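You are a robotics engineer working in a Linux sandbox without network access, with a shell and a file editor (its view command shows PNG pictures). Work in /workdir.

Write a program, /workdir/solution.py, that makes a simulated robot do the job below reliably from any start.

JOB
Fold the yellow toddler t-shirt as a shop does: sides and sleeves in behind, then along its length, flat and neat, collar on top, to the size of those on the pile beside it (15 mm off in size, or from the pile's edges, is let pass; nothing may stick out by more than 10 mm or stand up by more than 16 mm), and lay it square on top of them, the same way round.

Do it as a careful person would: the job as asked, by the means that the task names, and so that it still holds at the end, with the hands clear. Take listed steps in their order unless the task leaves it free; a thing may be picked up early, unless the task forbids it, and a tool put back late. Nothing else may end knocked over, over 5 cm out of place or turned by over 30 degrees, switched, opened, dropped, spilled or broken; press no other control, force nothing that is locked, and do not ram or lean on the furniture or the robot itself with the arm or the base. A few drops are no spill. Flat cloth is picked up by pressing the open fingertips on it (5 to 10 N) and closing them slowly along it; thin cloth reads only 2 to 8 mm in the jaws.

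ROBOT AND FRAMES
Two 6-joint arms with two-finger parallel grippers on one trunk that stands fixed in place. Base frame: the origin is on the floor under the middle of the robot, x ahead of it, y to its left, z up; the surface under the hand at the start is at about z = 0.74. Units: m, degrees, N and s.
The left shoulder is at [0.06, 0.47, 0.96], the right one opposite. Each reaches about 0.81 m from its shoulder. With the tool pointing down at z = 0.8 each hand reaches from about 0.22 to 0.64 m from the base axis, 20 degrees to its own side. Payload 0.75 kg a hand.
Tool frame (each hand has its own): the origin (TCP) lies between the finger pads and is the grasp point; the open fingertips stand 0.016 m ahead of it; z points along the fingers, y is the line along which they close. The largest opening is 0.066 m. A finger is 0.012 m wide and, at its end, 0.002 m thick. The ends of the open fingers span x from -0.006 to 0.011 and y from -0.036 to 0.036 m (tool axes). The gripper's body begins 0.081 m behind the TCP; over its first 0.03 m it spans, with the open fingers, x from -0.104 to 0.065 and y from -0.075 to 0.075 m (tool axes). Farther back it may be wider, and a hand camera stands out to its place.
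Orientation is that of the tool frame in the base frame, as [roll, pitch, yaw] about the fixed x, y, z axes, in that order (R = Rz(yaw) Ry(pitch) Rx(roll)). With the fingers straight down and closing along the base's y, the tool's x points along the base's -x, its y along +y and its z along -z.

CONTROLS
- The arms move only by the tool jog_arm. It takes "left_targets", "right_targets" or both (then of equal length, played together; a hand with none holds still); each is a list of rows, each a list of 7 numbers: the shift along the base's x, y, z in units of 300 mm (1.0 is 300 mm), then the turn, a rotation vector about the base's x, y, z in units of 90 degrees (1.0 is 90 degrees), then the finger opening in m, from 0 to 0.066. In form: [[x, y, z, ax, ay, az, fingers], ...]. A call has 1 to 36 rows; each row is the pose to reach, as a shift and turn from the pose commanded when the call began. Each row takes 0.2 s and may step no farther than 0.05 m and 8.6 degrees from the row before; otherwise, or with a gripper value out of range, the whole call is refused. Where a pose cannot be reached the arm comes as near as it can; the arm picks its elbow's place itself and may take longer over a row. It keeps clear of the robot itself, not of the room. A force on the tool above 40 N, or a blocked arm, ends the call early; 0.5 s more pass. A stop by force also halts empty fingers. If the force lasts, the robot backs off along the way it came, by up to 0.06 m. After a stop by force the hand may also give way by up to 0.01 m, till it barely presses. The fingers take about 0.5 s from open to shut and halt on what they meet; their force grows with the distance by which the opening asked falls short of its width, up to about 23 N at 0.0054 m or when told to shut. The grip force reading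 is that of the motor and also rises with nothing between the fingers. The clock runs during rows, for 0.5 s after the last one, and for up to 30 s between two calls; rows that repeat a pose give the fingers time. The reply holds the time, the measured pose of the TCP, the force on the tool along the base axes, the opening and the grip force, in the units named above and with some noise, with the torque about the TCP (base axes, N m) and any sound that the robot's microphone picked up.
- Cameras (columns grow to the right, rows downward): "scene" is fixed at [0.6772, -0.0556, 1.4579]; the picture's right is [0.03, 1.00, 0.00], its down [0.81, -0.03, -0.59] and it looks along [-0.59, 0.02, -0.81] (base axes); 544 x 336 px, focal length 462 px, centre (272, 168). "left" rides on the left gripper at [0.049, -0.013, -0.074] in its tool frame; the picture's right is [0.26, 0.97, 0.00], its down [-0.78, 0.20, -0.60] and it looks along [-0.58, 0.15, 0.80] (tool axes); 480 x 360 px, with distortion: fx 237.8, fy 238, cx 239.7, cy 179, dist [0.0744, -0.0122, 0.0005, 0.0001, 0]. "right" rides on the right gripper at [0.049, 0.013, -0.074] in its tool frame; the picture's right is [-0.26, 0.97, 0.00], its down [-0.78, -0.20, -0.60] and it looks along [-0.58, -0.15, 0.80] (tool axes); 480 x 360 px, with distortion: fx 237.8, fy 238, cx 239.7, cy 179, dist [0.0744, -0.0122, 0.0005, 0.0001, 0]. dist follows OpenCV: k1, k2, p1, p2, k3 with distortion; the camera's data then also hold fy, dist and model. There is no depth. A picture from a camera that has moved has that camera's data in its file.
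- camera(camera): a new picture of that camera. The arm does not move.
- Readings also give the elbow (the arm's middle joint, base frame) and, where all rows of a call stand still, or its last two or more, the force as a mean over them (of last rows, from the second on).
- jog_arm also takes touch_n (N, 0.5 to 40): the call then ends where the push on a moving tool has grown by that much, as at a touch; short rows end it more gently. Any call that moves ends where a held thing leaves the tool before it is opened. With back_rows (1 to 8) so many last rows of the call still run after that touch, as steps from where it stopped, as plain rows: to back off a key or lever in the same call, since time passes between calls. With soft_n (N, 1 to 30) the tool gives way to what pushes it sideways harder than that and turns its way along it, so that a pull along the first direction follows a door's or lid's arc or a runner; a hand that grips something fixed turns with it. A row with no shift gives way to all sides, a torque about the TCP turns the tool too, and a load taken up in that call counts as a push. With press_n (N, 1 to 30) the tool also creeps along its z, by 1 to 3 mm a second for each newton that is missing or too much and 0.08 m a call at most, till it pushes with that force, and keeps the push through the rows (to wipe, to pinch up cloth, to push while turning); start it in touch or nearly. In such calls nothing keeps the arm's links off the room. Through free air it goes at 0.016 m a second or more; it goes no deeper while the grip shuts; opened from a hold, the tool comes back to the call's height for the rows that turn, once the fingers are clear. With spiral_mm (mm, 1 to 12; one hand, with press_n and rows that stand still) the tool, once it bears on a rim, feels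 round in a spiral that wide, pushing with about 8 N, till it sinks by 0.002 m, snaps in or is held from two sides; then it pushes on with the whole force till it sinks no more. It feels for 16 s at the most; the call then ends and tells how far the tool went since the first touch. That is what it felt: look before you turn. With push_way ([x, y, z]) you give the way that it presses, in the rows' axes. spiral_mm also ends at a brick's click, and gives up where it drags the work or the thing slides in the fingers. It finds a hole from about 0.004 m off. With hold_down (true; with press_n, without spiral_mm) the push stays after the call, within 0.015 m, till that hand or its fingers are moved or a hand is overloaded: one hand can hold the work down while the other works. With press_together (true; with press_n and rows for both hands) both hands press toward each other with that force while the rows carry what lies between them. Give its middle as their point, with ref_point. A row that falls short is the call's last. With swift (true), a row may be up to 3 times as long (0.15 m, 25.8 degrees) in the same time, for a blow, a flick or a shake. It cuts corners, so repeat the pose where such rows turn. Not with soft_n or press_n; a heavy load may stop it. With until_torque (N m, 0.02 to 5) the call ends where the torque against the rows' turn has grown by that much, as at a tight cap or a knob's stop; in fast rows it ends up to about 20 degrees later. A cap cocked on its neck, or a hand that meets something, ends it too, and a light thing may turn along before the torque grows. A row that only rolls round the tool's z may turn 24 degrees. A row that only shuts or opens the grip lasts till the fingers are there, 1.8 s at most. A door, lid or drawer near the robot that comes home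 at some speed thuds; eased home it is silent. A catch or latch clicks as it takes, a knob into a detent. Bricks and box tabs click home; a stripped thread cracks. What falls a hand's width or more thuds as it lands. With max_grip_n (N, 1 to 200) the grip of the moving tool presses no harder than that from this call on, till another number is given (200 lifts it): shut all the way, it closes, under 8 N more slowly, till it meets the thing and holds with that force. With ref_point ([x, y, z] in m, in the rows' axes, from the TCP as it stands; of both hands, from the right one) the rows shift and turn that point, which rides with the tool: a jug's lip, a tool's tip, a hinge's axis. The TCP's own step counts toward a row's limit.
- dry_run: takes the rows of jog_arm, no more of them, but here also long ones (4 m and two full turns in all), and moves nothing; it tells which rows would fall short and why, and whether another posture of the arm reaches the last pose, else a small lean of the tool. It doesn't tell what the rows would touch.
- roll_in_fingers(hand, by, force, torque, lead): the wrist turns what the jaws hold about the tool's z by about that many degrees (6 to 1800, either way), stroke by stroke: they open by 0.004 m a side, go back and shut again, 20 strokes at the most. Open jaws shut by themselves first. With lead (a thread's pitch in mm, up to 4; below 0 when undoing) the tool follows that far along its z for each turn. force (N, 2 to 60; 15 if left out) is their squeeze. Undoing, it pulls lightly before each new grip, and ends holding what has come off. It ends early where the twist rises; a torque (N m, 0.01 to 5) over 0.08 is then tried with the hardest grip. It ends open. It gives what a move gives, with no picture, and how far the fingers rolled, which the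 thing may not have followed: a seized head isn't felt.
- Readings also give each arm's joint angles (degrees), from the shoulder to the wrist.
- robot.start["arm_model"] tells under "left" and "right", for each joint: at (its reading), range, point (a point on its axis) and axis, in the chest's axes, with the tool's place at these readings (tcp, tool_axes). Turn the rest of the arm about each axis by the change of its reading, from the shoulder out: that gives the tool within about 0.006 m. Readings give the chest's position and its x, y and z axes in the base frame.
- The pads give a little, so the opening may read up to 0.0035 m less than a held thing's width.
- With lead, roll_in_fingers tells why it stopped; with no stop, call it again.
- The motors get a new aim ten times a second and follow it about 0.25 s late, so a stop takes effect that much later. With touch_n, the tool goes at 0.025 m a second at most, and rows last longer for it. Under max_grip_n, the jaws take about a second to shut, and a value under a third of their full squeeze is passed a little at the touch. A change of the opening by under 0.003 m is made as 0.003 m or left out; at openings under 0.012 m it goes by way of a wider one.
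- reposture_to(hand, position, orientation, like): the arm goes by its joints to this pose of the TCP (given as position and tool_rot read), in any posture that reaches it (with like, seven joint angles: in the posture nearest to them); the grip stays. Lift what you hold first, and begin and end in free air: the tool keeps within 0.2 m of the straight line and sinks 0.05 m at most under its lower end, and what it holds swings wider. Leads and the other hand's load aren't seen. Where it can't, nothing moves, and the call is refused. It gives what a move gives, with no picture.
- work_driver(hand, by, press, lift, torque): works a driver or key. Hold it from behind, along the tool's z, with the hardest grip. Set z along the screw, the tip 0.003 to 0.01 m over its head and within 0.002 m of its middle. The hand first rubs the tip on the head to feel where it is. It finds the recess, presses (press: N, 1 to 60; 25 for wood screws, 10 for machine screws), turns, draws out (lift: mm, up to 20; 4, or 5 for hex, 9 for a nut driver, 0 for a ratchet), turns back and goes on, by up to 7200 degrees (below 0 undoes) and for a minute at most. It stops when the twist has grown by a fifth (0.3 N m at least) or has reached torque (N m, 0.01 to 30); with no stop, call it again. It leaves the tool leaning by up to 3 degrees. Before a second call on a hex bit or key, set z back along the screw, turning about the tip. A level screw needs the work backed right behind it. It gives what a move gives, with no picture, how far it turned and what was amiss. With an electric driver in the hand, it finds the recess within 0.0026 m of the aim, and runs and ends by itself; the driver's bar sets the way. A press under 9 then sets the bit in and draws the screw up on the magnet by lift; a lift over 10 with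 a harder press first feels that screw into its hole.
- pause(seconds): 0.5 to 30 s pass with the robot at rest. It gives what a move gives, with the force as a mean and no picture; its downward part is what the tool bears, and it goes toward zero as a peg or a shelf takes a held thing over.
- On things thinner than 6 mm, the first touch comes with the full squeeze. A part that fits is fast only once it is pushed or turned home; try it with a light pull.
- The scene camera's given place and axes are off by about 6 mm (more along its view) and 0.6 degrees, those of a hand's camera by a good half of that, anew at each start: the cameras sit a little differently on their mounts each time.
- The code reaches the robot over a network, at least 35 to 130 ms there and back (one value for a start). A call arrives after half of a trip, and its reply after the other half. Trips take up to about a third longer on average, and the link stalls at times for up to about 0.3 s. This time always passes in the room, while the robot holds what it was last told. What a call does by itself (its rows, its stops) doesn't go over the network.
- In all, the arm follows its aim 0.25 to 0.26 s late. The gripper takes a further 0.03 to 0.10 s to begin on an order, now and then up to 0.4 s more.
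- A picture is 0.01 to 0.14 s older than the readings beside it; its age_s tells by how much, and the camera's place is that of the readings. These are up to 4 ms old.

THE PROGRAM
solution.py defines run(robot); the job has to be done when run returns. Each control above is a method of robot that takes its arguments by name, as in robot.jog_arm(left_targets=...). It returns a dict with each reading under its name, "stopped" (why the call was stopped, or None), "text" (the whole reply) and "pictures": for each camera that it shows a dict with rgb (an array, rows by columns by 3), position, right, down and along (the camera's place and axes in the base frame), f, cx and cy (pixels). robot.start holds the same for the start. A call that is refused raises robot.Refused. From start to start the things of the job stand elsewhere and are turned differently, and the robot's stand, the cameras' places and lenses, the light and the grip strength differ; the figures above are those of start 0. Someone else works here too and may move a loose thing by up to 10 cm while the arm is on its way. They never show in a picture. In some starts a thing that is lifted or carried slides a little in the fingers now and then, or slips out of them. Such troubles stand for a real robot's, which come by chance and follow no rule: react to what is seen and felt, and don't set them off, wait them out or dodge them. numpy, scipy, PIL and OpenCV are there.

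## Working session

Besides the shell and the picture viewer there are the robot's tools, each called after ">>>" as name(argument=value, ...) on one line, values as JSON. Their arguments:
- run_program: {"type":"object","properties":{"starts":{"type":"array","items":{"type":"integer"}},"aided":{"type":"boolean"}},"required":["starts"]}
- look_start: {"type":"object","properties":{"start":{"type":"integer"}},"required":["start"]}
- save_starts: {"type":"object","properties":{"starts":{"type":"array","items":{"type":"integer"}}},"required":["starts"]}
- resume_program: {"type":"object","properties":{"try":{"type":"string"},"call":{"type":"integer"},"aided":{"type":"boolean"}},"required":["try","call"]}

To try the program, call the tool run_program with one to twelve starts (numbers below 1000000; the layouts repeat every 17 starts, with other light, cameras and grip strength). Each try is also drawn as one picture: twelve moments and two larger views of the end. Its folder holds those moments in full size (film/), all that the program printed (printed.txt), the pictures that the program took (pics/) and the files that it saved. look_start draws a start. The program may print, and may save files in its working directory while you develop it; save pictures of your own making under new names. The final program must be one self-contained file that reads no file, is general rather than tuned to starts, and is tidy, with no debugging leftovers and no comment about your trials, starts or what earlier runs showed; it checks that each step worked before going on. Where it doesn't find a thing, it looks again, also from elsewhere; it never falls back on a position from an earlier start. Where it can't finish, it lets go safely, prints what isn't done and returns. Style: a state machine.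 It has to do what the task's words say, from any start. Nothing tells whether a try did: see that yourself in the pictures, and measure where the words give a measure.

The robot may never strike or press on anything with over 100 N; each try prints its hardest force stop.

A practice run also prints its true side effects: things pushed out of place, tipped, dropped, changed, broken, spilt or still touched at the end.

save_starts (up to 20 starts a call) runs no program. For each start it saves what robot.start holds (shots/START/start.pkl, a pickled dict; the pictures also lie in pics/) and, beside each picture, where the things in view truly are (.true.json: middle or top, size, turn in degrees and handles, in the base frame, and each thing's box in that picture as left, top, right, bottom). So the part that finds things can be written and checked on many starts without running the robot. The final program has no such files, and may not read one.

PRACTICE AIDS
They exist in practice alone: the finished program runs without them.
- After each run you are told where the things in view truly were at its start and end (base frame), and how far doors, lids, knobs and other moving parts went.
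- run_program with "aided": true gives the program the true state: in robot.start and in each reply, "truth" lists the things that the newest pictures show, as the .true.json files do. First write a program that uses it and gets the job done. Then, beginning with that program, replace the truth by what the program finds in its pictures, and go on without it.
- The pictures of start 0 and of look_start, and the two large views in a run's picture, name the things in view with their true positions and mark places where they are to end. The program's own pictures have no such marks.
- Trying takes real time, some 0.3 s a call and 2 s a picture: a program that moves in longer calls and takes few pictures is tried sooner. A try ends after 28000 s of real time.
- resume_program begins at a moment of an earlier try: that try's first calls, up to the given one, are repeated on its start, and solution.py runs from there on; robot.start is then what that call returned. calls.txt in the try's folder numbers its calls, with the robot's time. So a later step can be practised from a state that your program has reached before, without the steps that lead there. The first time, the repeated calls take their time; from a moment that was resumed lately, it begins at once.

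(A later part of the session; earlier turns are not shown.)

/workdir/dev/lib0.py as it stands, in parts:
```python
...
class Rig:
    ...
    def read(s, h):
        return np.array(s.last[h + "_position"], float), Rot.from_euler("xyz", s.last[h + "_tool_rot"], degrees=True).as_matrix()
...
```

```bash
cd /workdir/dev && cat mock.py; cat show.py; cat top.py; cat hmap.py; ls ../runs | tail -14; ls ../runs/016_start1374 | head -30
```

```text
"""Ideal robot for catching coding slips: python3 mock.py START"""
import sys, os, pickle, json, glob, math, copy
import numpy as np, cv2
n = int(sys.argv[1]); os.makedirs(f'/tmp/mock/start{n}', exist_ok=True); os.chdir(f'/tmp/mock/start{n}')
if os.path.exists('log.txt'): os.remove('log.txt')
S = {}; exec(open('/workdir/solution.py').read(), S)
M = {}; exec(open('/workdir/dev/lib1.py').read() + open('/workdir/dev/see2.py').read(), M); M['LOG'] = lambda x: None
Rot, rotv = M['Rot'], M['rotv']
class Robot:
    class Refused(Exception): pass
    def __init__(s):
        d = pickle.load(open(f'/workdir/shots/{n % 17}/start.pkl', 'rb')); T = {}
        for f in glob.glob(f'/workdir/shots/{n % 17}/pics/*.true.json'):
            for t in json.load(open(f))['things']: T[t['name']] = t
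        d['truth'] = dict(things=list(T.values())); s.start = d; s.now = {k: v for k, v in d.items() if k != 'pictures'}
        s.arms = {h: M['Arm'](h, d) for h in ('left', 'right')}; s.t = 0; s.T = T
        s.cmd = {h: (a.read_p, a.read_R) for h, a in s.arms.items()}; s.q = {h: a.q for h, a in s.arms.items()}
        s.cam = {}
        for h, a in s.arms.items():
            p = d['pictures'][h]; s.cam[h] = (a.read_R.T @ (p['position'] - a.read_p), a.read_R.T @ np.array([p['right'], p['down'], p['along']]).T)
    def jog_arm(s, left_targets=None, right_targets=None, **kw):
        for h, rows in (('left', left_targets), ('right', right_targets)):
            if rows is None: continue
            assert 1 <= len(rows) <= 36; p0, R0 = s.cmd[h]; a = s.arms[h]; k = len(rows)
            for r in rows:
                p, R = p0 + 0.3 * np.array(r[:3]), rotv(np.array(r[3:6]) * math.pi / 2) @ R0
                assert np.linalg.norm(p - s.cmd[h][0]) <= 0.05 and np.linalg.norm(M['logm'](R @ s.cmd[h][1].T)) <= math.radians(8.6) and 0 <= r[6] <= 0.066
                s.cmd[h] = p, R; s.q[h], e = a.ik(p, R, s.q[h])
                s.bad = getattr(s, 'bad', 0) + (e > 0.003)
                if e > 0.003 and s.bad < 4: print('unreachable', h, p.round(3), np.degrees(s.q[h]).round())
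            q = s.q[h] + a.SAG * a.fk(s.q[h])[3]; p, R = a.fk(q)[:2]
            s.now.update({h + '_position': p.tolist(), h + '_tool_rot': Rot.from_matrix(R).as_euler('xyz', degrees=True).tolist(), h + '_opening': max(rows[-1][6], 0.002), h + '_joint angles': np.insert(np.degrees(q), 2, 0).tolist()})
        s.t += 0.2 * k + 0.6
        return dict(s.now, clock=round(s.t, 1), stopped=None, text='', pictures={})
    def dry_run(s, **kw): return dict(text='every row is in reach')
    def pause(s, seconds): s.t += seconds; return dict(s.now, clock=round(s.t, 1), stopped=None, text='', pictures={})
    def camera(s, camera):
        p = dict(s.start['pictures'][camera])
        if camera != 'scene':
            t, R = np.array(s.now[camera + '_position']), Rot.from_euler('xyz', s.now[camera + '_tool_rot'], degrees=True).as_matrix()
            c, Q = t + R @ s.cam[camera][0], R @ s.cam[camera][1]
            p.update(position=c, right=Q[:, 0], down=Q[:, 1], along=Q[:, 2])
            v = M['View'](p); im = np.full_like(p['rgb'], 220)
            F = M['true_frame'](s.T['yellow toddler t-shirt']) if s.t < 9 else M['Frame']([0.275, 0], 0)
            dense = lambda P: np.concatenate([np.linspace(a, b, 10) for a, b in zip(P, np.roll(P, -1, 0))])
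            cv2.fillPoly(im, [(v.pixels(dense(np.array([F.at(u, w, 0.003) for u, w in M['OUTLINE']]))) * 8).astype(np.int32)], (220, 175, 70), shift=3)
            b = s.T.get('folded blue t-shirt')
            if b: cv2.fillPoly(im, [(v.pixels(dense(np.array([np.array(b['centre']) + M['rz'](b['yaw']) @ [i * 0.09, j * 0.1, 0.008] for i, j in ((1, 1), (1, -1), (-1, -1), (-1, 1))]))) * 8).astype(np.int32)], (70, 110, 160), shift=3)
            p['rgb'] = im
        return dict(s.now, clock=round(s.t, 1), stopped=None, text='', pictures={camera: p}, truth=list(s.T.values()))
r = Robot(); S['run'](r); print('done, sim time', round(r.t, 1))
"""show.py BATCH STARTS|all cols height  tag:cam[:k] ...   pictures taken after the call with that tag"""
import sys, glob, cv2, pickle, numpy as np
sys.path.insert(0,'/workdir/dev'); from mont import mont
def pics(d):
    out=[]; tag='start'; cnt={}; k=0
    for x in pickle.load(open(d+'/rec.pkl','rb')):
        if 'pic' in x: out.append((tag,k,x['cam'],x))
        elif x['n']!=cnt.get('n'):
            tag=x['tag']; k=cnt[tag]=cnt.get(tag,-1)+1; cnt['n']=x['n']
    return out
def dirs(b,st):
    ds=sorted(glob.glob(f'/workdir/runs/{b}_start*'), key=lambda d:(int(d.split('start')[1])//17)%12)
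    return ds if st=='all' else [f'/workdir/runs/{b}_start{s}' for s in st.split(',')]
if __name__=='__main__':
    b,st,cols,h=sys.argv[1:5]; ims=[]
    for d in dirs(b,st):
        P=pics(d)
        if len(sys.argv)==5: print(d,[(t,k,c[0]) for t,k,c,_ in P]); continue
        for spec in sys.argv[5:]:
            t,c,*k=spec.split(':'); m=[p for p in P if p[0]==t and p[2][0]==c]
            try: p=m[int(k[0]) if k else 0]; i=p[3]['pic']['rgb'][...,::-1]
            except IndexError: i=np.zeros((360,480,3),np.uint8)
            i=cv2.resize(i[::-1,::-1] if c!='s' else i,(480,360)).copy(); cv2.putText(i,d.split('start')[1]+' '+spec,(4,16),0,0.55,(0,0,255),1); ims.append(i)
    if ims: mont(ims,int(cols),int(h))
"""top.py BATCH STARTS cols tag... : top views in the frame of the blue shirt (truth) with its box"""
import sys; a=sys.argv; sys.argv=['x']
from ortho import *
import re
b,st,cols=a[1:4]; ims=[]; ppm=1050
for d in dirs(b,st):
    P=pics(d); A=arms(d)
    for tag in a[4:]:
        xs=[p[3] for p in P if p[0]==tag and p[2]=='right']; B=None
        for x in xs:
            t=x['truth']; t=t['things'] if isinstance(t,dict) else t
            B=next((q for q in t if 'blue' in q['name']),B)
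        if B is None:
            m=re.findall(r'blue \[([-\d.]+), ([-\d.]+), [\d.]+\] ([-\d.]+)',open(d+'/log.txt').read())[-1]; B=dict(centre=[float(m[0]),float(m[1])],yaw=float(m[2]))
        o=np.r_[B['centre'][:2],0.78]; R=M['rz'](B['yaw']+90)
        im=ortho([view(A,x) for x in xs][-3:],-.14,.14,-.14,.14,0.014,ppm,o,R)
        cv2.rectangle(im,(int(.05*ppm),int(.0405*ppm)),(int(.23*ppm),int(.2395*ppm)),(255,0,0),1)
        cv2.putText(im,d.split('start')[1]+' '+tag,(4,16),0,0.55,(0,0,255),1); ims.append(im)
mont(ims,int(cols),ims[0].shape[0])
"""hmap.py BATCH STARTS cols tag... : heights over the pile"""
import sys, time; a=sys.argv; sys.argv=['x']
from ortho import *
import re, scipy.ndimage as ndi
b,st,cols=a[1:4]; ims=[]
for d in dirs(b,st):
    P=pics(d); A=arms(d); L=open(d+'/log.txt').read()
    for tag in a[4:]:
        xs=[p[3] for p in P if p[0]==tag and p[2]=='right'][-4:]
        if not xs: continue
        m=re.findall('RESULT '+tag+r' .*blue \[([-\d.]+), ([-\d.]+), [\d.]+\] ([-\d.]+)',L)[-1]; F=M['Frame']([float(m[0]),float(m[1])],float(m[2])+90); F.o[2]=0.78
        t0=time.time(); u,v,H=M['relief']([view(A,x) for x in xs],F); inside=(abs(u)<0.088)&(abs(v)<0.08)
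        im=cv2.applyColorMap((np.clip(np.nan_to_num(H)/0.05,0,1)*255).astype(np.uint8),cv2.COLORMAP_JET); im[np.isnan(H)]=0
        im=cv2.resize(im[::-1,::-1],(290,290)); top=re.findall('RESULT '+tag+r' top (\S+)',L)
        Hm=ndi.median_filter(np.nan_to_num(H),7)
        cv2.putText(im,d.split('start')[1]+f' {tag} top {top[-1] if top else ""} med {1000*np.nanmedian(H[inside]):.0f} max {1000*Hm[inside].max():.0f}',(4,16),0,0.45,(255,255,255),1); ims.append(im)
mont(ims,int(cols),ims[0].shape[0]); print(time.time()-t0)
015_start1191
015_start1219
016_start1226
016_start1245
016_start1263
016_start1285
016_start1308
016_start1315
016_start1338
016_start1346
016_start1374
016_start1385
016_start1405
016_start1426
calls.txt
film
film.png
log.txt
pics
printed.txt
rec.pkl
solution.py
state_edge.pkl
state_half.pkl
state_hem.pkl
state_laid.pkl
state_last.pkl
state_pack.pkl
state_patted.pkl
state_slid.pkl
state_strip.pkl
```

```bash
cd /workdir/runs && d=$(ls -d 016_* | sed -n 2p); echo $d; grep -v "^    [lr] tip" $d/log.txt | cut -c1-260 | head -190
```

```text
016_start1245
{'pre': 0.012, 'pu': -0.012, 'inner': 0.03, 'way': 'C', 'bl': -50, 'es': 8, 'crease': 0, 'pf': 0.022}
[1 view] t=1.4 
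[4 view] t=3.1 
[7 view] t=5.4 
[10 view] t=7.5 
    TRUTH [[0.243, -0.191, 0.742], [0.198, 0.107, 0.742], [0.488, 0.231, 0.743], [0.557, -0.224, 0.743]] neck [0.601, 0.016, 0.742] top 0.748 c [0.423, -0.011, 0.742] box [[0.488, 0.231, 0.743], [0.198, 0.107, 0.742], [0.243, -0.191, 0.742], [0.557, -0.224, 0.
    FIT flat neck err [-2, 8] at [ 0.217 -0.039  0.74 ] 9.3
[13 hover] t=9.7 
[14 drag] t=14.1 
[15 view] t=15.8 
[18 view] t=17.7 
    TRUTH [[0.28, -0.147, 0.742], [0.289, 0.154, 0.742], [0.598, 0.223, 0.742], [0.584, -0.234, 0.741]] neck [0.667, -0.008, 0.742] top 0.748 c [0.489, -0.003, 0.742] box [[0.289, 0.154, 0.742], [0.28, -0.147, 0.742], [0.584, -0.234, 0.741], [0.598, 0.223, 0.7
    FIT flat neck err [3, 8] at [0.283 0.007 0.74 ] -1.0
[21 hem hover] t=20.2 
    NEAR hem left [1, 1] 0.1 142/142 span [43. 99.]
[23 hem press] t=22.1 
[24 hem shut] t=25.1 
    PINCH hem {'left': (0.0029, 4.5)}
[25 arc] t=28.1 
[26 back] t=29.1 
[27 open] t=30.7 
[28 off] t=32.5 
[29 sleeve hover] t=35.4 
    NEAR sleeve left [-10, -23] 13.2 65/67 span [18. 47.]
[31 sleeve press] t=37.5 
[32 sleeve shut] t=40.5 
    PINCH sleeve {'left': (0.0026, 7.7)}
[33 arc] t=44.7 
[34 open] t=45.7 
[35 off] t=47.5 
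[36 half] t=49.1 
    HALF moved [-6, 6] -0.4 folds [89, 96] 269/270
    TRUTH [[0.273, -0.14, 0.742], [0.294, 0.042, 0.753], [0.579, -0.026, 0.759], [0.576, -0.232, 0.743]] neck [0.663, -0.005, 0.742] top 0.763 c [0.483, -0.021, 0.744] box [[0.285, 0.096, 0.752], [0.273, -0.14, 0.742], [0.576, -0.232, 0.743], [0.653, 0.091, 0.
    FIT half neck err [1, 9] at [0.277 0.013 0.74 ] -1.4
== saved half at call 38
[39 clear] t=51.0 
[40 hem hover] t=53.1 
    NEAR hem right [1, 0] -0.5 161/161 span [76. 85.]
[42 hem press] t=55.0 
[43 hem shut] t=58.0 
    PINCH hem {'right': (0.0029, 5.3)}
[44 arc] t=61.0 
[45 back] t=62.0 
[46 open] t=64.5 
[47 off] t=66.3 
[48 sleeve hover] t=68.9 
    NEAR sleeve right [-5, 15] -9.2 66/67 span [16. 50.]
[50 sleeve press] t=71.0 
[51 sleeve shut] t=74.0 
    PINCH sleeve {'right': (0.0023, 31.4)}
[52 arc] t=78.3 
[53 open] t=79.3 
[54 off] t=81.1 
[55 clear] t=82.9 
[56 strip] t=85.9 
    STRIP moved [-7, -2] 1.2 folds [88, 86, 81, 97, 11] 390/457
    TRUTH [[0.293, -0.017, 0.751], [0.291, 0.035, 0.755], [0.574, -0.03, 0.754], [0.579, 0.025, 0.76]] neck [0.657, -0.011, 0.742] top 0.769 c [0.482, 0.002, 0.747] box [[0.281, 0.088, 0.752], [0.279, -0.078, 0.746], [0.642, -0.098, 0.743], [0.651, 0.085, 0.74
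    CORNER left strip [14, 22, 15] tip [171, 110, 209] top 29 o 0.0661
    TRUTH [[0.293, -0.017, 0.751], [0.291, 0.035, 0.755], [0.574, -0.03, 0.754], [0.579, 0.025, 0.76]] neck [0.657, -0.011, 0.742] top 0.769 c [0.482, 0.002, 0.747] box [[0.281, 0.088, 0.752], [0.279, -0.078, 0.746], [0.642, -0.098, 0.743], [0.651, 0.085, 0.74
    CORNER right strip [17, 30, 11] tip [172, 108, 210] top 29 o 0.0661
    TRUTH [[0.293, -0.017, 0.751], [0.291, 0.035, 0.755], [0.574, -0.03, 0.754], [0.579, 0.025, 0.76]] neck [0.657, -0.011, 0.742] top 0.769 c [0.482, 0.002, 0.747] box [[0.281, 0.088, 0.752], [0.279, -0.078, 0.746], [0.642, -0.098, 0.743], [0.651, 0.085, 0.74
    FIT strip neck err [1, 21] at [0.27  0.011 0.74 ] -0.2
== saved strip at call 58
[59 length hover] t=88.3 
    NEAR length left [0, 3] 0.7 118/125 span [37. 81.]
    NEAR length right [1, -3] 0.3 102/102 span [23. 79.]
[62 length press] t=90.4 
[63 length shut] t=93.4 
    PINCH length {'left': (0.0038, 12.2), 'right': (0.0038, 30.7)}
== saved hem at call 63
    TRUTH [[0.293, -0.017, 0.751], [0.291, 0.035, 0.755], [0.574, -0.03, 0.754], [0.579, 0.025, 0.76]] neck [0.657, -0.011, 0.742] top 0.769 c [0.482, 0.002, 0.747] box [[0.281, 0.088, 0.752], [0.279, -0.078, 0.746], [0.642, -0.098, 0.743], [0.651, 0.085, 0.74
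[64 pull] t=96.8 
    COLLAR [0, 6] 0.8 179/206 held [0.0035, 0.0035]
    TRUTH [[0.429, -0.023, 0.904], [0.439, 0.05, 0.907], [0.484, -0.023, 0.753], [0.486, 0.033, 0.76]] neck [0.567, 0.001, 0.742] top 0.91 c [0.436, 0.005, 0.778] box [[0.555, 0.097, 0.749], [0.366, 0.095, 0.752], [0.362, -0.078, 0.761], [0.557, -0.087, 0.744]
    FIT collar neck err [0, 16] at [0.179 0.012 0.74 ] 0.6
[67 over] t=99.9 
    TRUTH [[0.429, -0.023, 0.904], [0.439, 0.05, 0.907], [0.484, -0.023, 0.753], [0.486, 0.033, 0.76]] neck [0.567, 0.001, 0.742] top 0.91 c [0.436, 0.005, 0.778] box [[0.555, 0.097, 0.749], [0.366, 0.095, 0.752], [0.362, -0.078, 0.761], [0.557, -0.087, 0.744]
[68 open] t=101.1 
[69 off] t=102.9 
[70 pack] t=104.2 
[73 pack] t=105.6 
    FIND pack [-3, 0] -0.3 size [199, 182] at [0.477 0.011] 505/529
    TRUTH [[0.558, -0.037, 0.746], [0.56, 0.038, 0.746], [0.485, -0.023, 0.752], [0.488, 0.034, 0.755]] neck [0.567, 0.001, 0.742] top 0.776 c [0.467, 0.002, 0.751] box [[0.555, 0.096, 0.749], [0.385, 0.093, 0.763], [0.382, -0.085, 0.754], [0.557, -0.087, 0.74
    RESULT pack top 36 c [-11, -9, 11] box [[78, 85, 9], [-92, 83, 23], [-96, -95, 14], [79, -98, 3]] neck [89, -10, 2] own [[80, -48, 6], [83, 27, 6], [7, -34, 12], [11, 23, 15]] blue [0.375, -0.401, 0.77] -79.0
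== saved pack at call 75
[76 pile0] t=109.0 
    turns [145.  98.  77.  74.]
    PILE far err [5, 4] 0.6 size [191, 173] 189/189 [0.375, -0.401, 0.77] 11.0
[78 slide hover] t=113.2 
[79 slide press] t=114.7 
[80 slide] t=118.7 
[81 up] t=120.3 
[82 slid] t=123.3 
[84 slid] t=124.6 
[86 slid] t=126.0 
[88 slid] t=127.1 
    PILE near err [6, 4] 0.3 size [190, 172] 428/430 [0.375, -0.401, 0.77] 11.0
    FIND slid [0, 4] -1.3 size [198, 186] at [ 0.341 -0.203] 265/276
    TRUTH [[0.425, -0.235, 0.746], [0.414, -0.163, 0.746], [0.351, -0.232, 0.75], [0.343, -0.18, 0.755]] neck [0.427, -0.197, 0.742] top 0.776 c [0.328, -0.212, 0.751] box [[0.399, -0.104, 0.749], [0.232, -0.136, 0.762], [0.26, -0.312, 0.753], [0.432, -0.285, 
    RESULT slid top 36 c [-14, -7, 11] box [[75, 87, 9], [-95, 84, 22], [-98, -94, 13], [76, -97, 3]] neck [86, -9, 2] own [[78, -47, 6], [79, 26, 6], [5, -31, 10], [6, 22, 15]] blue [0.375, -0.401, 0.77] -79.0
    TRUTH [[0.425, -0.235, 0.746], [0.414, -0.163, 0.746], [0.351, -0.232, 0.75], [0.343, -0.18, 0.755]] neck [0.427, -0.197, 0.742] top 0.776 c [0.328, -0.212, 0.751] box [[0.399, -0.104, 0.749], [0.232, -0.136, 0.762], [0.26, -0.312, 0.753], [0.432, -0.285, 
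    RESULT slidT top 36 c [-10, 4, 11] box [[80, 97, 9], [-90, 97, 22], [-96, -81, 13], [78, -87, 3]] neck [90, 0, 2] own [[81, -37, 6], [84, 36, 6], [9, -20, 10], [11, 33, 15]] blue [0.375, -0.401, 0.77] -79.0
== saved slid at call 89
[90 edge hover] t=130.8 
    NEAR edge right [-13, -4] -0.0 59/67 span [22. 37.]
[92 edge press] t=133.0 
[93 edge shut] t=136.0 
    PINCH edge {'right': (0.007, 8.0)}
== saved edge at call 93
[95 lift] t=137.7 
    LIFTED 0.007
    DRY every row is in reach
[98 haul] t=141.1 
[100 haul] t=144.2 
    HELD 0.0067 lean -50 edge 78 moved 2
    TRUTH [[0.44, -0.32, 0.789], [0.457, -0.415, 0.794], [0.376, -0.372, 0.79], [0.392, -0.4, 0.785]] neck [0.452, -0.368, 0.788] top 0.847 c [0.362, -0.394, 0.796] box [[0.418, -0.277, 0.785], [0.262, -0.332, 0.781], [0.313, -0.489, 0.832], [0.466, -0.466, 0.
    RESULT held top 67 c [-11, 9, 16] box [[66, 114, 5], [-98, 89, 1], [-78, -75, 52], [77, -81, 15]] neck [82, 18, 8] own [[79, 67, 9], [78, -29, 14], [7, 28, 10], [17, -2, 5]] blue [0.375, -0.401, 0.77] -79.0
[103 land] t=145.6 
    TRUTH [[0.44, -0.321, 0.789], [0.458, -0.419, 0.794], [0.378, -0.375, 0.79], [0.392, -0.401, 0.785]] neck [0.453, -0.372, 0.788] top 0.838 c [0.362, -0.397, 0.794] box [[0.419, -0.28, 0.788], [0.261, -0.334, 0.783], [0.314, -0.5, 0.818], [0.466, -0.469, 0.
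    RESULT landed top 58 c [-12, 6, 14] box [[66, 110, 8], [-99, 88, 3], [-79, -86, 38], [76, -84, 11]] neck [82, 14, 8] own [[79, 66, 9], [78, -34, 14], [8, 25, 10], [17, -3, 5]] blue [0.375, -0.401, 0.77] -79.0
[105 open] t=146.8 
[106 off] t=148.6 
[107 laid] t=151.8 
[109 laid] t=152.9 
[111 laid] t=154.0 
[113 laid] t=155.2 
    TRUTH [[0.44, -0.32, 0.789], [0.459, -0.42, 0.794], [0.378, -0.375, 0.79], [0.392, -0.4, 0.785]] neck [0.454, -0.371, 0.788] top 0.826 c [0.362, -0.398, 0.793] box [[0.419, -0.28, 0.789], [0.262, -0.334, 0.783], [0.306, -0.504, 0.812], [0.467, -0.471, 0.78
    RESULT laid top 46 c [-12, 5, 13] box [[66, 110, 9], [-98, 87, 3], [-87, -88, 32], [77, -86, 9]] neck [83, 14, 8] own [[79, 67, 9], [79, -35, 14], [8, 25, 10], [17, -2, 5]] blue [0.375, -0.401, 0.77] -79.0
    SEEN laid neck [86, 18] 3 0.031 left [97, 111] right [-90, -89] fold [-97, -96]
== saved laid at call 115
[116 pat hover] t=157.2 
[117 pat] t=164.4 
[118 patted] t=166.0 
[120 patted] t=167.1 
[122 patted] t=168.2 
[124 patted] t=169.4 
    TRUTH [[0.44, -0.319, 0.789], [0.458, -0.422, 0.792], [0.378, -0.375, 0.789], [0.391, -0.399, 0.785]] neck [0.451, -0.371, 0.788] top 0.809 c [0.36, -0.398, 0.79] box [[0.432, -0.288, 0.782], [0.259, -0.334, 0.783], [0.297, -0.508, 0.795], [0.468, -0.471, 
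    RESULT patted top 29 c [-14, 7, 10] box [[78, 101, 2], [-101, 89, 3], [-97, -89, 15], [78, -85, 8]] neck [81, 16, 8] own [[80, 69, 9], [78, -35, 12], [8, 26, 9], [16, 0, 5]] blue [0.375, -0.402, 0.77] -79.0
    SEEN patted neck [83, 18] 3 0.031 left [99, 90] right [-89, -89] fold [-99, -99]
== saved patted at call 126
[127 nudge hover] t=171.4 
[128 nudge] t=173.4 
[129 nudge steer] t=174.4 
[130 up] t=175.6 
    TRUTH [[0.448, -0.328, 0.789], [0.46, -0.435, 0.79], [0.384, -0.381, 0.789], [0.394, -0.405, 0.785]] neck [0.457, -0.382, 0.788] top 0.81 c [0.364, -0.403, 0.79] box [[0.442, -0.296, 0.784], [0.265, -0.333, 0.786], [0.294, -0.509, 0.794], [0.467, -0.484, 0
    RESULT nudged top 30 c [-11, 1, 10] box [[86, 91, 4], [-95, 89, 6], [-100, -90, 14], [75, -98, 7]] neck [84, 4, 8] own [[86, 59, 9], [77, -49, 10], [13, 19, 9], [18, -7, 5]] blue [0.375, -0.402, 0.77] -79.0
[132 pat hover] t=177.2 
[133 pat] t=182.6 
[134 end] t=184.0 
[136 end] t=185.1 
[138 end] t=186.3 
[140 end] t=187.4 
    TRUTH [[0.452, -0.34, 0.79], [0.46, -0.45, 0.791], [0.386, -0.392, 0.789], [0.396, -0.419, 0.785]] neck [0.457, -0.395, 0.788] top 0.811 c [0.364, -0.414, 0.789] box [[0.444, -0.308, 0.781], [0.266, -0.343, 0.786], [0.29, -0.514, 0.777], [0.463, -0.493, 0.
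    RESULT end top 31 c [-17, -15, 9] box [[80, 75, 1], [-101, 72, 6], [-107, -101, -3], [67, -110, -12]] neck [78, -13, 8] own [[83, 42, 10], [71, -67, 11], [9, 3, 9], [14, -26, 5]] blue [0.378, -0.396, 0.77] -80.0
    SEEN end neck [84, -8] 0 0.034 left [61, 94] right [-97, -107] fold [-98, -92]
== saved last at call 142
```

```bash
cd /workdir/dev && cat ortho.py mont.py && python3 top.py 016 all 4 patted && grep -H "RESULT patted\|SEEN patted" ../runs/016_*/log.txt | cut -c9-260
```

```text
"""ortho.py BATCH STARTS cols x0 x1 y0 y1 z ppm spec[+spec] ..."""
import sys, glob, cv2, pickle, numpy as np, os
sys.path.insert(0,'/workdir/dev'); from mont import mont; from show import pics, dirs
M={}; exec(open('/workdir/dev/lib2.py').read()+open('/workdir/dev/see3.py').read(),M); M['LOG']=lambda x:None
def arms(d):
    st=pickle.load(open(sorted(glob.glob(d+'/state_*.pkl'),key=os.path.getmtime)[-1],'rb'))[0]; A={}
    for h,v in st.items(): a=object.__new__(M['Arm']); a.__dict__.update(v); A[h]=a
    return A
def view(A,x):
    a=A.get(x['cam'])
    if a: a.q=x['q']
    return M['View'](x['pic'],a)
def pick(P,spec):
    t,c,*k=spec.split(':'); m=[p for p in P if p[0]==t and p[2][0]==c]
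    return m[int(k[0]) if k else 0][3]
def ortho(V,x0,x1,y0,y1,z,ppm,o=None,R=None):
    xs=np.arange(x1,x0,-1/ppm); ys=np.arange(y1,y0,-1/ppm)
    G=np.stack(np.broadcast_arrays(xs[:,None],ys[None],z),-1).astype(float)
    if o is not None: G=G@R.T+o
    out=np.zeros(G.shape,np.float32); best=np.zeros(G.shape[:2])
    for v in V:
        ok=v.sample(cv2.erode((~v.dark).astype(np.uint8),np.ones((3,3))),G)>0.9
        d=G-v.c; w=ok*(d@v.R[:,2]>0)*(-d[...,2])/np.linalg.norm(d,axis=-1)**2.5
        im=v.sample(v.rgb,G); m=w>best; out[m]=im[m]; best[m]=w[m]
    im=np.ascontiguousarray(np.clip(out*215,0,255).astype(np.uint8)[...,::-1])
    for x in np.arange(np.ceil(x0*20)/20,x1,0.05):
        for y in np.arange(np.ceil(y0*20)/20,y1,0.05): cv2.circle(im,(int((y1-y)*ppm),int((x1-x)*ppm)),1,(255,0,0),-1)
    return im
if __name__=='__main__':
    b,st,cols=sys.argv[1:4]; box=list(map(float,sys.argv[4:10])); ims=[]
    for d in dirs(b,st):
        P=pics(d); A=arms(d)
        for spec in sys.argv[10:]:
            try: im=ortho([view(A,pick(P,s)) for s in spec.split('+')],*box)
            except IndexError: im=ortho([],*box)
            cv2.putText(im,d.split('start')[1],(4,16),0,0.55,(0,0,255),1); ims.append(im)
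    mont(ims,int(cols),ims[0].shape[0])
import sys, cv2, numpy as np
def mont(files, cols=3, h=360, out='/tmp/a.png'):
    ims=[]
    for f in files:
        i=cv2.imread(f) if isinstance(f,str) else f
        i=cv2.resize(i,(int(round(i.shape[1]*h/i.shape[0])),h),interpolation=cv2.INTER_AREA if h<i.shape[0] else cv2.INTER_CUBIC)
        if isinstance(f,str): cv2.putText(i,f.split('/')[-1][:-4],(4,14),0,0.5,(0,0,255),1)
        ims.append(i)
    rows=[np.hstack(ims[k:k+cols]) for k in range(0,len(ims),cols)]
    W=max(r.shape[1] for r in rows)
    cv2.imwrite(out,np.vstack([np.pad(r,((0,0),(0,W-r.shape[1]),(0,0))) for r in rows]))
if __name__=='__main__':
    mont(sys.argv[3:],int(sys.argv[1]),int(sys.argv[2]))
016_start1226/log.txt:    RESULT patted top 34 c [-7, 3, 12] box [[-76, 94, 11], [-107, -74, 12], [57, -92, 21], [81, 100, 2]] neck [86, 4, 14] own [[98, 34, 13], [68, -54, 5], [20, 32, 13], [17, -19, 6]] blue [0.399, -0.503, 0.77] -109.0
016_start1226/log.txt:    SEEN patted neck [90, 4] -9 0.029 left [93, 99] right [-89, -101] fold [-80, -104]
016_start1245/log.txt:    RESULT patted top 29 c [-14, 7, 10] box [[78, 101, 2], [-101, 89, 3], [-97, -89, 15], [78, -85, 8]] neck [81, 16, 8] own [[80, 69, 9], [78, -35, 12], [8, 26, 9], [16, 0, 5]] blue [0.375, -0.402, 0.77] -79.0
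016_start1245/log.txt:    SEEN patted neck [83, 18] 3 0.031 left [99, 90] right [-89, -89] fold [-99, -99]
016_start1263/log.txt:    RESULT patted top 0 c [-10, 181, -29] box [[-90, 269, -29], [-92, 91, -32], [83, 92, -31], [67, 284, -37]] neck [89, 188, -38] own [[82, 147, -33], [79, 202, -36], [15, 170, -29], [10, 213, -18]] blue [0.434, -0.456, 0.77] -96
016_start1263/log.txt:    SEEN patted neck [82, 64] 3 0.002 left [90, 90] right [-90, -90] fold [-90, -90]
016_start1285/log.txt:    RESULT patted top -4 c [-14, 171, -29] box [[-94, 261, -28], [-95, 83, -20], [77, 84, -37], [69, 264, -33]] neck [87, 170, -38] own [[79, 135, -34], [71, 190, -36], [10, 149, -31], [8, 202, -22]] blue [0.456, -0.434, 0.77] -11
016_start1285/log.txt:    SEEN patted neck [47, 35] -15 0.003 left [90, 90] right [-90, -90] fold [-90, -90]
016_start1308/log.txt:    RESULT patted top 30 c [-3, 8, 10] box [[-84, 100, 19], [-93, -82, 7], [67, -101, 18], [94, 104, 4]] neck [88, 1, 8] own [[96, 83, 1], [80, -31, 10], [29, 12, 11], [27, -3, 5]] blue [0.413, -0.443, 0.77] -100.0
016_start1308/log.txt:    SEEN patted neck [90, 9] 0 0.030 left [104, 113] right [-87, -97] fold [-88, -95]
016_start1315/log.txt:    RESULT patted top 33 c [-9, 51, 7] box [[-97, 117, -21], [-26, -77, 8], [55, -94, 14], [70, 155, -34]] neck [82, 25, 2] own [[73, 147, -27], [70, 48, 2], [21, -2, 2], [6, 56, 2]] blue [0.516, -0.366, 0.77] -107.0
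016_start1315/log.txt:    SEEN patted neck [86, 33] -6 0.032 left [128, 90] right [-69, -85] fold [-68, -90]
016_start1338/log.txt:    RESULT patted top 31 c [-15, 14, 11] box [[-89, 103, 16], [-99, -81, 9], [67, -76, 21], [83, 106, -3]] neck [72, 15, 3] own [[83, 85, 4], [53, -32, 2], [11, 35, 11], [23, 3, 8]] blue [0.379, -0.396, 0.77] -117.0
016_start1338/log.txt:    SEEN patted neck [80, 15] -3 0.024 left [105, 90] right [-87, -86] fold [-98, -99]
016_start1346/log.txt:    RESULT patted top -6 c [-6, 181, -29] box [[75, 281, -36], [-88, 268, -24], [-90, 93, -30], [87, 98, -37]] neck [94, 186, -38] own [[81, 152, -34], [79, 202, -37], [20, 164, -29], [17, 214, -22]] blue [0.5, -0.384, 0.77] -70.0
016_start1346/log.txt:    SEEN patted neck [84, 38] -15 0.002 left [90, 90] right [-90, -90] fold [-90, -90]
016_start1374/log.txt:    RESULT patted top 34 c [-15, 5, 10] box [[85, 111, -15], [-97, 91, 12], [-91, -94, 15], [85, -86, 7]] neck [74, 12, 7] own [[89, 99, 4], [80, -76, 2], [-9, 11, 10], [12, -13, 6]] blue [0.518, -0.357, 0.77] -91.0
016_start1374/log.txt:    SEEN patted neck [76, 15] 3 0.033 left [96, 110] right [-96, -102] fold [-99, -95]
016_start1385/log.txt:    RESULT patted top 38 c [-3, 42, 9] box [[-84, 106, 23], [-9, -90, 14], [55, -106, 19], [70, 144, -29]] neck [80, -4, 2] own [[83, 113, 3], [79, 75, -5], [27, -8, 2], [17, 69, 2]] blue [0.298, -0.39, 0.77] -118.0
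016_start1385/log.txt:    SEEN patted neck [82, 2] -6 0.032 left [113, 90] right [-90, -103] fold [-83, -90]
016_start1405/log.txt:    RESULT patted top 35 c [-6, -6, 11] box [[-89, 73, 17], [-84, -92, 11], [91, -101, -5], [83, 91, 8]] neck [86, 2, 6] own [[94, 50, 8], [79, -89, 0], [18, 20, 14], [16, -26, 5]] blue [0.48, -0.498, 0.77] -118.0
016_start1405/log.txt:    SEEN patted neck [88, 5] 6 0.031 left [88, 98] right [-97, -105] fold [-92, -92]
016_start1426/log.txt:    RESULT patted top 31 c [-10, -2, 10] box [[85, 80, 8], [-97, 82, 3], [-94, -95, 18], [75, -99, 0]] neck [85, 11, 8] own [[83, 47, 10], [81, -45, 9], [24, 13, 11], [28, -1, 5]] blue [0.518, -0.366, 0.77] -71.0
016_start1426/log.txt:    SEEN patted neck [86, 14] 6 0.035 left [93, 106] right [-96, -100] fold [-95, -97]
```

View /tmp/a.png

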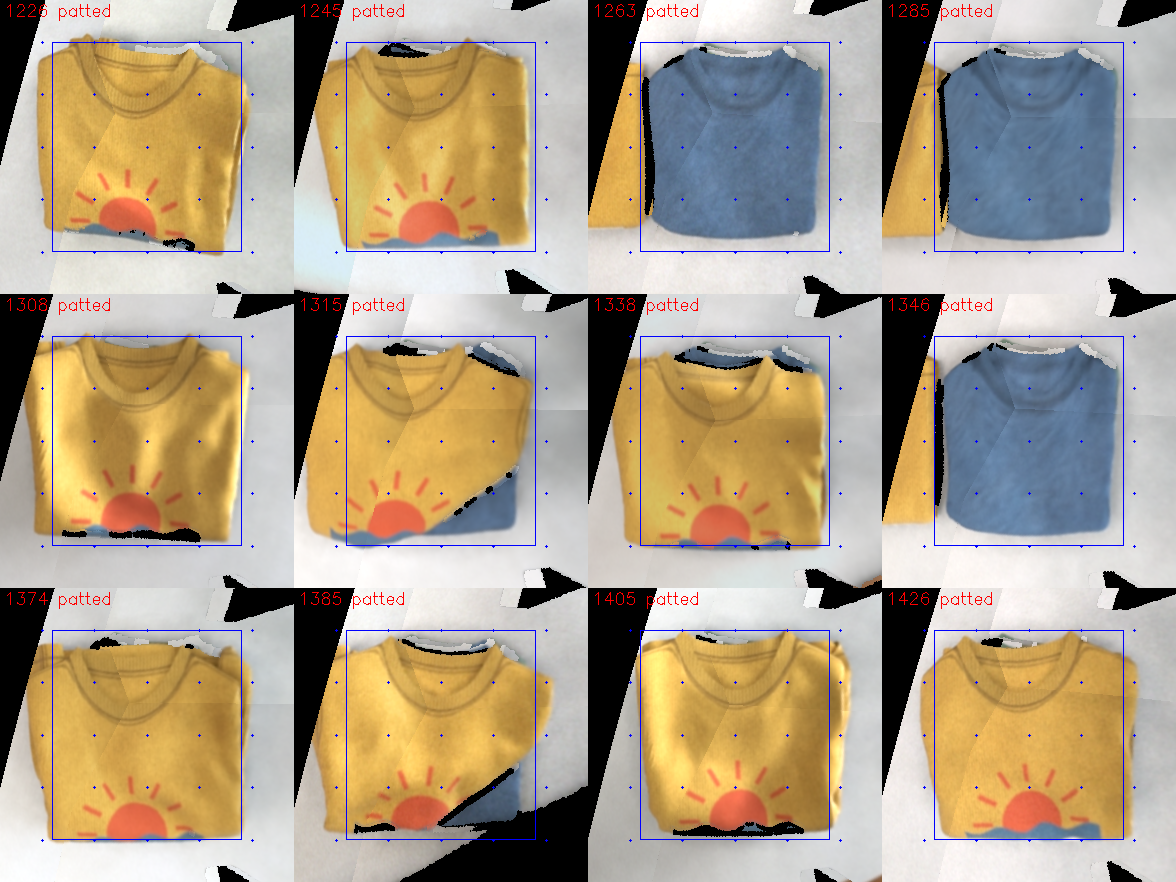

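```bash
cd /workdir/runs && cat > /tmp/t18.py <<'E'
import glob,re,numpy as np
rows=[]
for d in sorted(glob.glob('01[2-6]_start*')):
    L=open(d+'/log.txt').read().split('\n'); n=int(d.split('start')[1])
    fits=[];T=None
    for l in L:
        if 'TRUTH' in l: T=l
        if 'FIT flat' in l:
            m=re.search(r'err (\[.*?\]) at \[(.*?)\] (\S+)',l); own=np.array(eval(re.search(r'TRUTH (\[\[.*?\]\])',T).group(1))); neck=np.array(eval(re.search(r'neck (\[.*?\])',T).group(1)))
            top=float(re.search(r'top (\S+)',T).group(1))
            hv=own[0]-own[1]; hv*=np.sign(hv[1]); sv=own[2]-own[3]; sv*=np.sign(sv[1])
            yh=-np.degrees(np.arctan2(hv[0],hv[1])); ys=-np.degrees(np.arctan2(sv[0],sv[1])); mid=(own[0]+own[1])/2; ya=np.degrees(np.arctan2(*(neck-mid)[1::-1]))
            fits.append(([float(x) for x in m.group(2).split()][:2],float(m.group(3)),top,round(yh,1),round(ys,1),round(ya,1),round(1000*np.linalg.norm(neck-mid)),mid[:2].round(3).tolist()))
    near=[l.split('NEAR hem ')[1][:24] for l in L if 'NEAR hem' in l]
    if fits: rows.append((n%17,d,fits,near))
for r in sorted(rows): print(r[0],r[1][:3],r[2][0][:2],'->',[f[2:] for f in r[2][1:]],r[3][:2])
E
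python3 /tmp/t18.py
```

```text
0 014 ([0.21, -0.022], 11.4) -> [(0.748, np.float64(-1.1), np.float64(-1.0), np.float64(-0.8), 383, [0.289, 0.009])] ['left [0, 0] -0.2 164/165', 'right [3, 2] -0.9 150/15']
0 015 ([0.209, -0.02], 11.6) -> [(0.748, np.float64(-1.0), np.float64(-1.0), np.float64(-0.8), 382, [0.292, 0.006])] ['left [2, -1] -0.2 139/13', 'right [4, 3] -0.9 132/13']
1 013 ([0.23, -0.009], 1.6) -> [(0.748, np.float64(-0.2), np.float64(-0.1), np.float64(-0.1), 383, [0.286, -0.002])] ['left [3, 0] 0.0 135/136 ', 'right [2, -1] -0.7 137/1']
1 014 ([0.231, -0.009], 1.4) -> [(0.748, np.float64(0.4), np.float64(0.5), np.float64(0.4), 383, [0.283, -0.003])] ['left [2, 0] -0.0 148/148', 'right [2, 0] -0.6 165/16']
1 015 ([0.231, -0.007], 1.4) -> [(0.748, np.float64(-0.6), np.float64(-0.5), np.float64(-0.5), 383, [0.284, 0.001])] ['left [3, -2] -0.0 142/14', 'right [2, 1] -1.0 140/14']
2 013 ([0.185, -0.076], -1.8) -> [(0.749, np.float64(1.5), np.float64(1.4), np.float64(1.4), 382, [0.284, -0.013])] ['left [1, -2] -0.0 165/16', 'right [6, 1] -0.8 140/14']
2 014 ([0.185, -0.074], -1.8) -> [(0.75, np.float64(2.9), np.float64(2.5), np.float64(2.8), 383, [0.278, -0.027])] ['left [2, -4] -0.1 158/15', 'right [5, 0] -0.7 156/15']
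2 016 ([0.185, -0.073], -2.0) -> [(0.75, np.float64(4.4), np.float64(3.8), np.float64(4.1), 381, [0.278, -0.032]), (0.751, np.float64(2.9), np.float64(2.1), np.float64(2.6), 382, [0.28, -0.026])] ['left [2, -3] 0.3 166/167', 'right [5, 2] -1.1 166/16']
3 013 ([0.232, 0.071], -9.3) -> [(0.749, np.float64(0.0), np.float64(0.3), np.float64(-0.1), 383, [0.284, 0.005])] ['left [4, 0] -0.1 144/145', 'right [4, 1] -0.6 140/14']
3 014 ([0.232, 0.07], -9.3) -> [(0.749, np.float64(0.2), np.float64(0.4), np.float64(0.2), 384, [0.284, 0.007])] ['left [4, 0] -0.1 173/173', 'right [4, 2] -0.7 151/15']
3 015 ([0.23, 0.071], -9.3) -> [(0.749, np.float64(0.2), np.float64(0.4), np.float64(0.2), 383, [0.284, 0.005])] ['left [3, 0] 0.1 134/134 ', 'left [2, 2] -0.0 141/142']
3 016 ([0.232, 0.071], -9.4) -> [(0.749, np.float64(-0.2), np.float64(-0.0), np.float64(0.1), 383, [0.284, 0.007])] ['left [3, 0] -0.3 144/144', 'right [7, 0] -0.1 128/12']
4 013 ([0.217, -0.038], 9.3) -> [(0.748, np.float64(-1.5), np.float64(-1.5), np.float64(-1.3), 382, [0.284, 0.003])] ['left [2, 1] 0.0 147/147 ', 'right [2, 0] -0.6 178/17']
4 014 ([0.217, -0.04], 9.4) -> [(0.748, np.float64(-1.5), np.float64(-1.5), np.float64(-1.4), 382, [0.284, 0.005])] ['left [2, 1] -0.1 164/164', 'right [3, 0] -0.6 152/15']
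4 016 ([0.217, -0.039], 9.3) -> [(0.748, np.float64(-1.7), np.float64(-1.8), np.float64(-1.7), 383, [0.284, 0.004])] ['left [1, 1] 0.1 142/142 ', 'right [1, 0] -0.5 161/16']
5 013 ([0.223, -0.057], -9.0) -> [(0.753, np.float64(4.2), np.float64(4.4), np.float64(4.1), 382, [0.279, -0.035])] ['left [2, -1] 0.1 145/145', 'right [5, 1] -0.7 110/11']
5 014 ([0.223, -0.057], -9.0) -> [(0.751, np.float64(2.5), np.float64(1.9), np.float64(2.2), 384, [0.28, -0.017])] ['left [2, -1] 0.1 132/132', 'right [4, 1] -0.6 140/14']
5 016 ([0.222, -0.057], -9.0) -> [(0.75, np.float64(3.1), np.float64(2.8), np.float64(2.8), 384, [0.28, -0.021])] ['left [2, -2] 0.1 167/167', 'right [4, 1] -0.7 129/13']
6 013 ([0.262, 0.096], -16.9) -> [(0.75, np.float64(-1.1), np.float64(1.0), np.float64(-0.4), 379, [0.288, 0.006])] ['left [9, 0] -1.1 103/103', 'right [4, 1] -1.0 146/14']
6 014 ([0.261, 0.097], -16.9) -> [(0.75, np.float64(-1.5), np.float64(0.5), np.float64(-0.8), 379, [0.29, 0.008])] ['left [9, 0] -1.0 100/100', 'right [3, -1] -0.7 145/1']
6 015 ([0.26, 0.098], -16.9) -> [(0.75, np.float64(-1.7), np.float64(0.4), np.float64(-1.0), 379, [0.29, 0.007])] ['left [10, -1] -1.3 117/1', 'right [5, 0] -1.0 130/13']
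6 016 ([0.26, 0.096], -16.8) -> [(0.75, np.float64(-2.3), np.float64(-0.6), np.float64(-1.7), 380, [0.29, 0.014])] ['left [7, -1] -0.6 85/85 ', 'right [4, 0] -1.0 127/12']
7 013 ([0.203, 0.021], -1.2) -> [(0.748, np.float64(0.4), np.float64(0.3), np.float64(0.5), 383, [0.284, -0.003])] ['left [1, -1] -0.0 166/16', 'right [5, 2] -0.6 142/14']
7 014 ([0.202, 0.022], -1.2) -> [(0.748, np.float64(-0.2), np.float64(-0.4), np.float64(-0.2), 383, [0.282, 0.004])] ['left [3, -2] 0.0 173/173', 'right [4, 3] -0.6 129/12']
7 015 ([0.202, 0.022], -1.1) -> [(0.748, np.float64(-1.1), np.float64(-1.0), np.float64(-0.8), 382, [0.281, 0.006])] ['left [2, -1] -0.2 161/16', 'right [4, 3] -0.7 117/11']
8 013 ([0.219, -0.006], 16.5) -> [(0.748, np.float64(-4.4), np.float64(-4.5), np.float64(-4.3), 383, [0.28, 0.027]), (0.749, np.float64(-2.3), np.float64(-2.2), np.float64(-2.0), 381, [0.29, 0.016])] ['left [2, 0] 0.2 169/169 ', 'right [2, 0] -0.4 116/11']
8 015 ([0.218, -0.006], 16.3) -> [(0.748, np.float64(-3.0), np.float64(-3.1), np.float64(-2.9), 381, [0.282, 0.022]), (0.748, np.float64(-1.1), np.float64(-1.3), np.float64(-1.0), 382, [0.287, 0.011])] ['left [1, 1] 0.2 116/116 ', 'right [2, 2] -1.2 164/16']
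8 016 ([0.219, -0.006], 16.3) -> [(0.749, np.float64(-4.6), np.float64(-4.5), np.float64(-4.5), 382, [0.28, 0.028]), (0.75, np.float64(-1.7), np.float64(-1.1), np.float64(-1.4), 381, [0.288, 0.013])] ['left [4, 2] -0.1 141/141', 'right [-1, 1] -1.1 171/1']
9 013 ([0.243, 0.038], -3.8) -> [(0.749, np.float64(-1.1), np.float64(-1.0), np.float64(-0.8), 382, [0.28, 0.012])] ['left [2, -1] -0.4 165/16', 'right [6, -1] -0.6 143/1']
9 015 ([0.244, 0.039], -3.6) -> [(0.749, np.float64(-1.5), np.float64(-1.4), np.float64(-1.3), 382, [0.277, 0.011])] ['left [3, -1] -0.3 155/15', 'right [3, 0] -1.1 153/15']
10 013 ([0.26, -0.071], 2.3) -> [(0.75, np.float64(3.2), np.float64(1.5), np.float64(2.6), 381, [0.284, -0.02])] ['left [3, -1] 0.7 175/176', 'right [3, 3] -0.7 140/14']
10 016 ([0.26, -0.071], 2.4) -> [(0.75, np.float64(4.0), np.float64(2.1), np.float64(3.3), 381, [0.286, -0.021])] ['left [4, -1] 0.8 158/159', 'right [3, 3] -0.5 144/14']
11 013 ([0.282, -0.077], 2.1) -> [(0.77, np.float64(7.4), np.float64(1.9), np.float64(6.1), 370, [0.296, -0.038])] ['left [8, -15] 3.2 147/14', 'right [18, 1] 0.3 79/79 ']
11 015 ([0.282, -0.077], 2.1) -> [(0.762, np.float64(6.9), np.float64(1.8), np.float64(5.8), 378, [0.296, -0.04]), (0.763, np.float64(6.7), np.float64(-2.3), np.float64(5.5), 371, [0.298, -0.034])] ['left [3, -3] 1.2 149/149', 'right [10, 2] -0.1 173/1']
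11 016 ([0.283, -0.077], 2.1) -> [(0.764, np.float64(6.7), np.float64(1.3), np.float64(5.4), 369, [0.298, -0.035])] ['left [7, -17] 3.5 160/16', 'right [11, 1] -0.2 187/2']
12 013 ([0.251, 0.031], -0.5) -> [(0.75, np.float64(-1.3), np.float64(-1.0), np.float64(-1.5), 384, [0.284, 0.011])] ['left [3, 2] -0.0 140/140', 'right [4, 0] -0.2 140/14']
12 015 ([0.253, 0.033], -0.7) -> [(0.75, np.float64(-1.1), np.float64(-0.9), np.float64(-1.0), 383, [0.284, 0.011])] ['left [3, 0] -0.3 157/157', 'right [5, 3] -1.5 140/14']
12 016 ([0.251, 0.033], -0.4) -> [(0.75, np.float64(-1.9), np.float64(-1.3), np.float64(-1.6), 383, [0.286, 0.014])] ['left [4, 1] -0.3 138/138', 'right [2, 2] -0.9 153/15']
13 014 ([0.229, 0.041], 2.6) -> [(0.749, np.float64(-2.5), np.float64(-2.2), np.float64(-2.5), 384, [0.288, 0.013])] ['left [1, 0] -0.0 161/161', 'right [3, 1] -0.7 143/14']
13 015 ([0.228, 0.04], 2.6) -> [(0.748, np.float64(-1.3), np.float64(-1.1), np.float64(-1.2), 385, [0.29, 0.008])] ['left [1, 1] 0.1 139/139 ', 'right [5, 0] 0.0 143/144']
14 014 ([0.3, 0.097], -17.9) -> [(0.768, np.float64(-8.0), np.float64(1.0), np.float64(-6.0), 364, [0.309, 0.041])] ['left [26, 12] -1.9 77/78', 'right [3, 0] -1.1 144/14']
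14 015 ([0.301, 0.096], -18.1) -> [(0.77, np.float64(-7.8), np.float64(1.5), np.float64(-5.4), 361, [0.308, 0.042])] ['left [30, 17] -1.3 62/63', 'right [7, 1] -1.2 131/13']
14 016 ([0.301, 0.097], -17.8) -> [(0.769, np.float64(-7.4), np.float64(1.0), np.float64(-5.3), 364, [0.31, 0.038])] ['left [1, 17] -1.1 38/39 ', 'right [4, 3] -2.4 138/14']
15 014 ([0.205, -0.061], 0.2) -> [(0.754, np.float64(1.0), np.float64(0.4), np.float64(0.8), 382, [0.282, -0.018])] ['left [6, -2] 0.4 133/133', 'right [5, 3] -0.4 140/14']
15 015 ([0.204, -0.064], 0.3) -> [(0.754, np.float64(1.9), np.float64(1.1), np.float64(1.7), 382, [0.282, -0.014])] ['left [3, 0] 0.3 162/162 ', 'right [8, 3] -0.4 120/12']
15 016 ([0.205, -0.065], 0.4) -> [(0.753, np.float64(-0.6), np.float64(-1.4), np.float64(-0.8), 383, [0.288, -0.004])] ['left [4, 0] 0.5 163/163 ', 'right [5, 1] -0.2 136/13']
16 014 ([0.261, -0.042], 2.2) -> [(0.75, np.float64(1.0), np.float64(0.3), np.float64(0.7), 383, [0.292, -0.016])] ['left [3, -4] -0.0 146/14', 'right [5, 1] -1.0 131/13']
16 016 ([0.262, -0.039], 2.4) -> [(0.75, np.float64(1.9), np.float64(1.4), np.float64(1.7), 383, [0.289, -0.024])] ['left [2, -4] 0.2 161/161', 'right [8, 0] -0.7 185/18']
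```

```bash
cd /workdir/dev && python3 show.py 016 all 4 270 lift:l && grep -H "LIFTED\|PINCH edge" ../runs/016_*/log.txt | cut -c9-120
```

```text
016_start1226/log.txt:    PINCH edge {'right': (0.0035, 28.8)}
016_start1226/log.txt:    LIFTED 0.0034
016_start1245/log.txt:    PINCH edge {'right': (0.007, 8.0)}
016_start1245/log.txt:    LIFTED 0.007
016_start1263/log.txt:    PINCH edge {'right': (0.0054, 4.1)}
016_start1263/log.txt:    PINCH edge {'right': (0.0044, 7.7)}
016_start1263/log.txt:    PINCH edge {'right': (0.0043, 5.4)}
016_start1263/log.txt:    LIFTED 0.0
016_start1285/log.txt:    PINCH edge {'right': (0.0051, 3.1)}
016_start1285/log.txt:    PINCH edge {'right': (0.0049, 2.8)}
016_start1285/log.txt:    PINCH edge {'right': (0.0042, 9.8)}
016_start1285/log.txt:    LIFTED 0.0
016_start1308/log.txt:    PINCH edge {'right': (0.005, 4.2)}
016_start1308/log.txt:    PINCH edge {'right': (0.0041, 28.7)}
016_start1308/log.txt:    LIFTED 0.0041
016_start1315/log.txt:    PINCH edge {'right': (0.0468, 0.1)}
016_start1315/log.txt:    LIFTED 0.0024
016_start1338/log.txt:    PINCH edge {'right': (0.0046, 20.9)}
016_start1338/log.txt:    LIFTED 0.0044
016_start1346/log.txt:    PINCH edge {'right': (0.0042, 7.1)}
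016_start1346/log.txt:    PINCH edge {'right': (0.0042, 6.2)}
016_start1346/log.txt:    PINCH edge {'right': (0.0051, 6.5)}
016_start1346/log.txt:    LIFTED 0.0
016_start1374/log.txt:    PINCH edge {'right': (0.0061, 25.3)}
016_start1374/log.txt:    LIFTED 0.0059
016_start1385/log.txt:    PINCH edge {'right': (0.0037, 12.5)}
016_start1385/log.txt:    PINCH edge {'right': (0.0032, 33.0)}
016_start1385/log.txt:    LIFTED 0.0032
016_start1405/log.txt:    PINCH edge {'right': (0.0068, 19.0)}
016_start1405/log.txt:    LIFTED 0.0068
016_start1426/log.txt:    PINCH edge {'right': (0.0045, 27.5)}
016_start1426/log.txt:    LIFTED 0.0045
```

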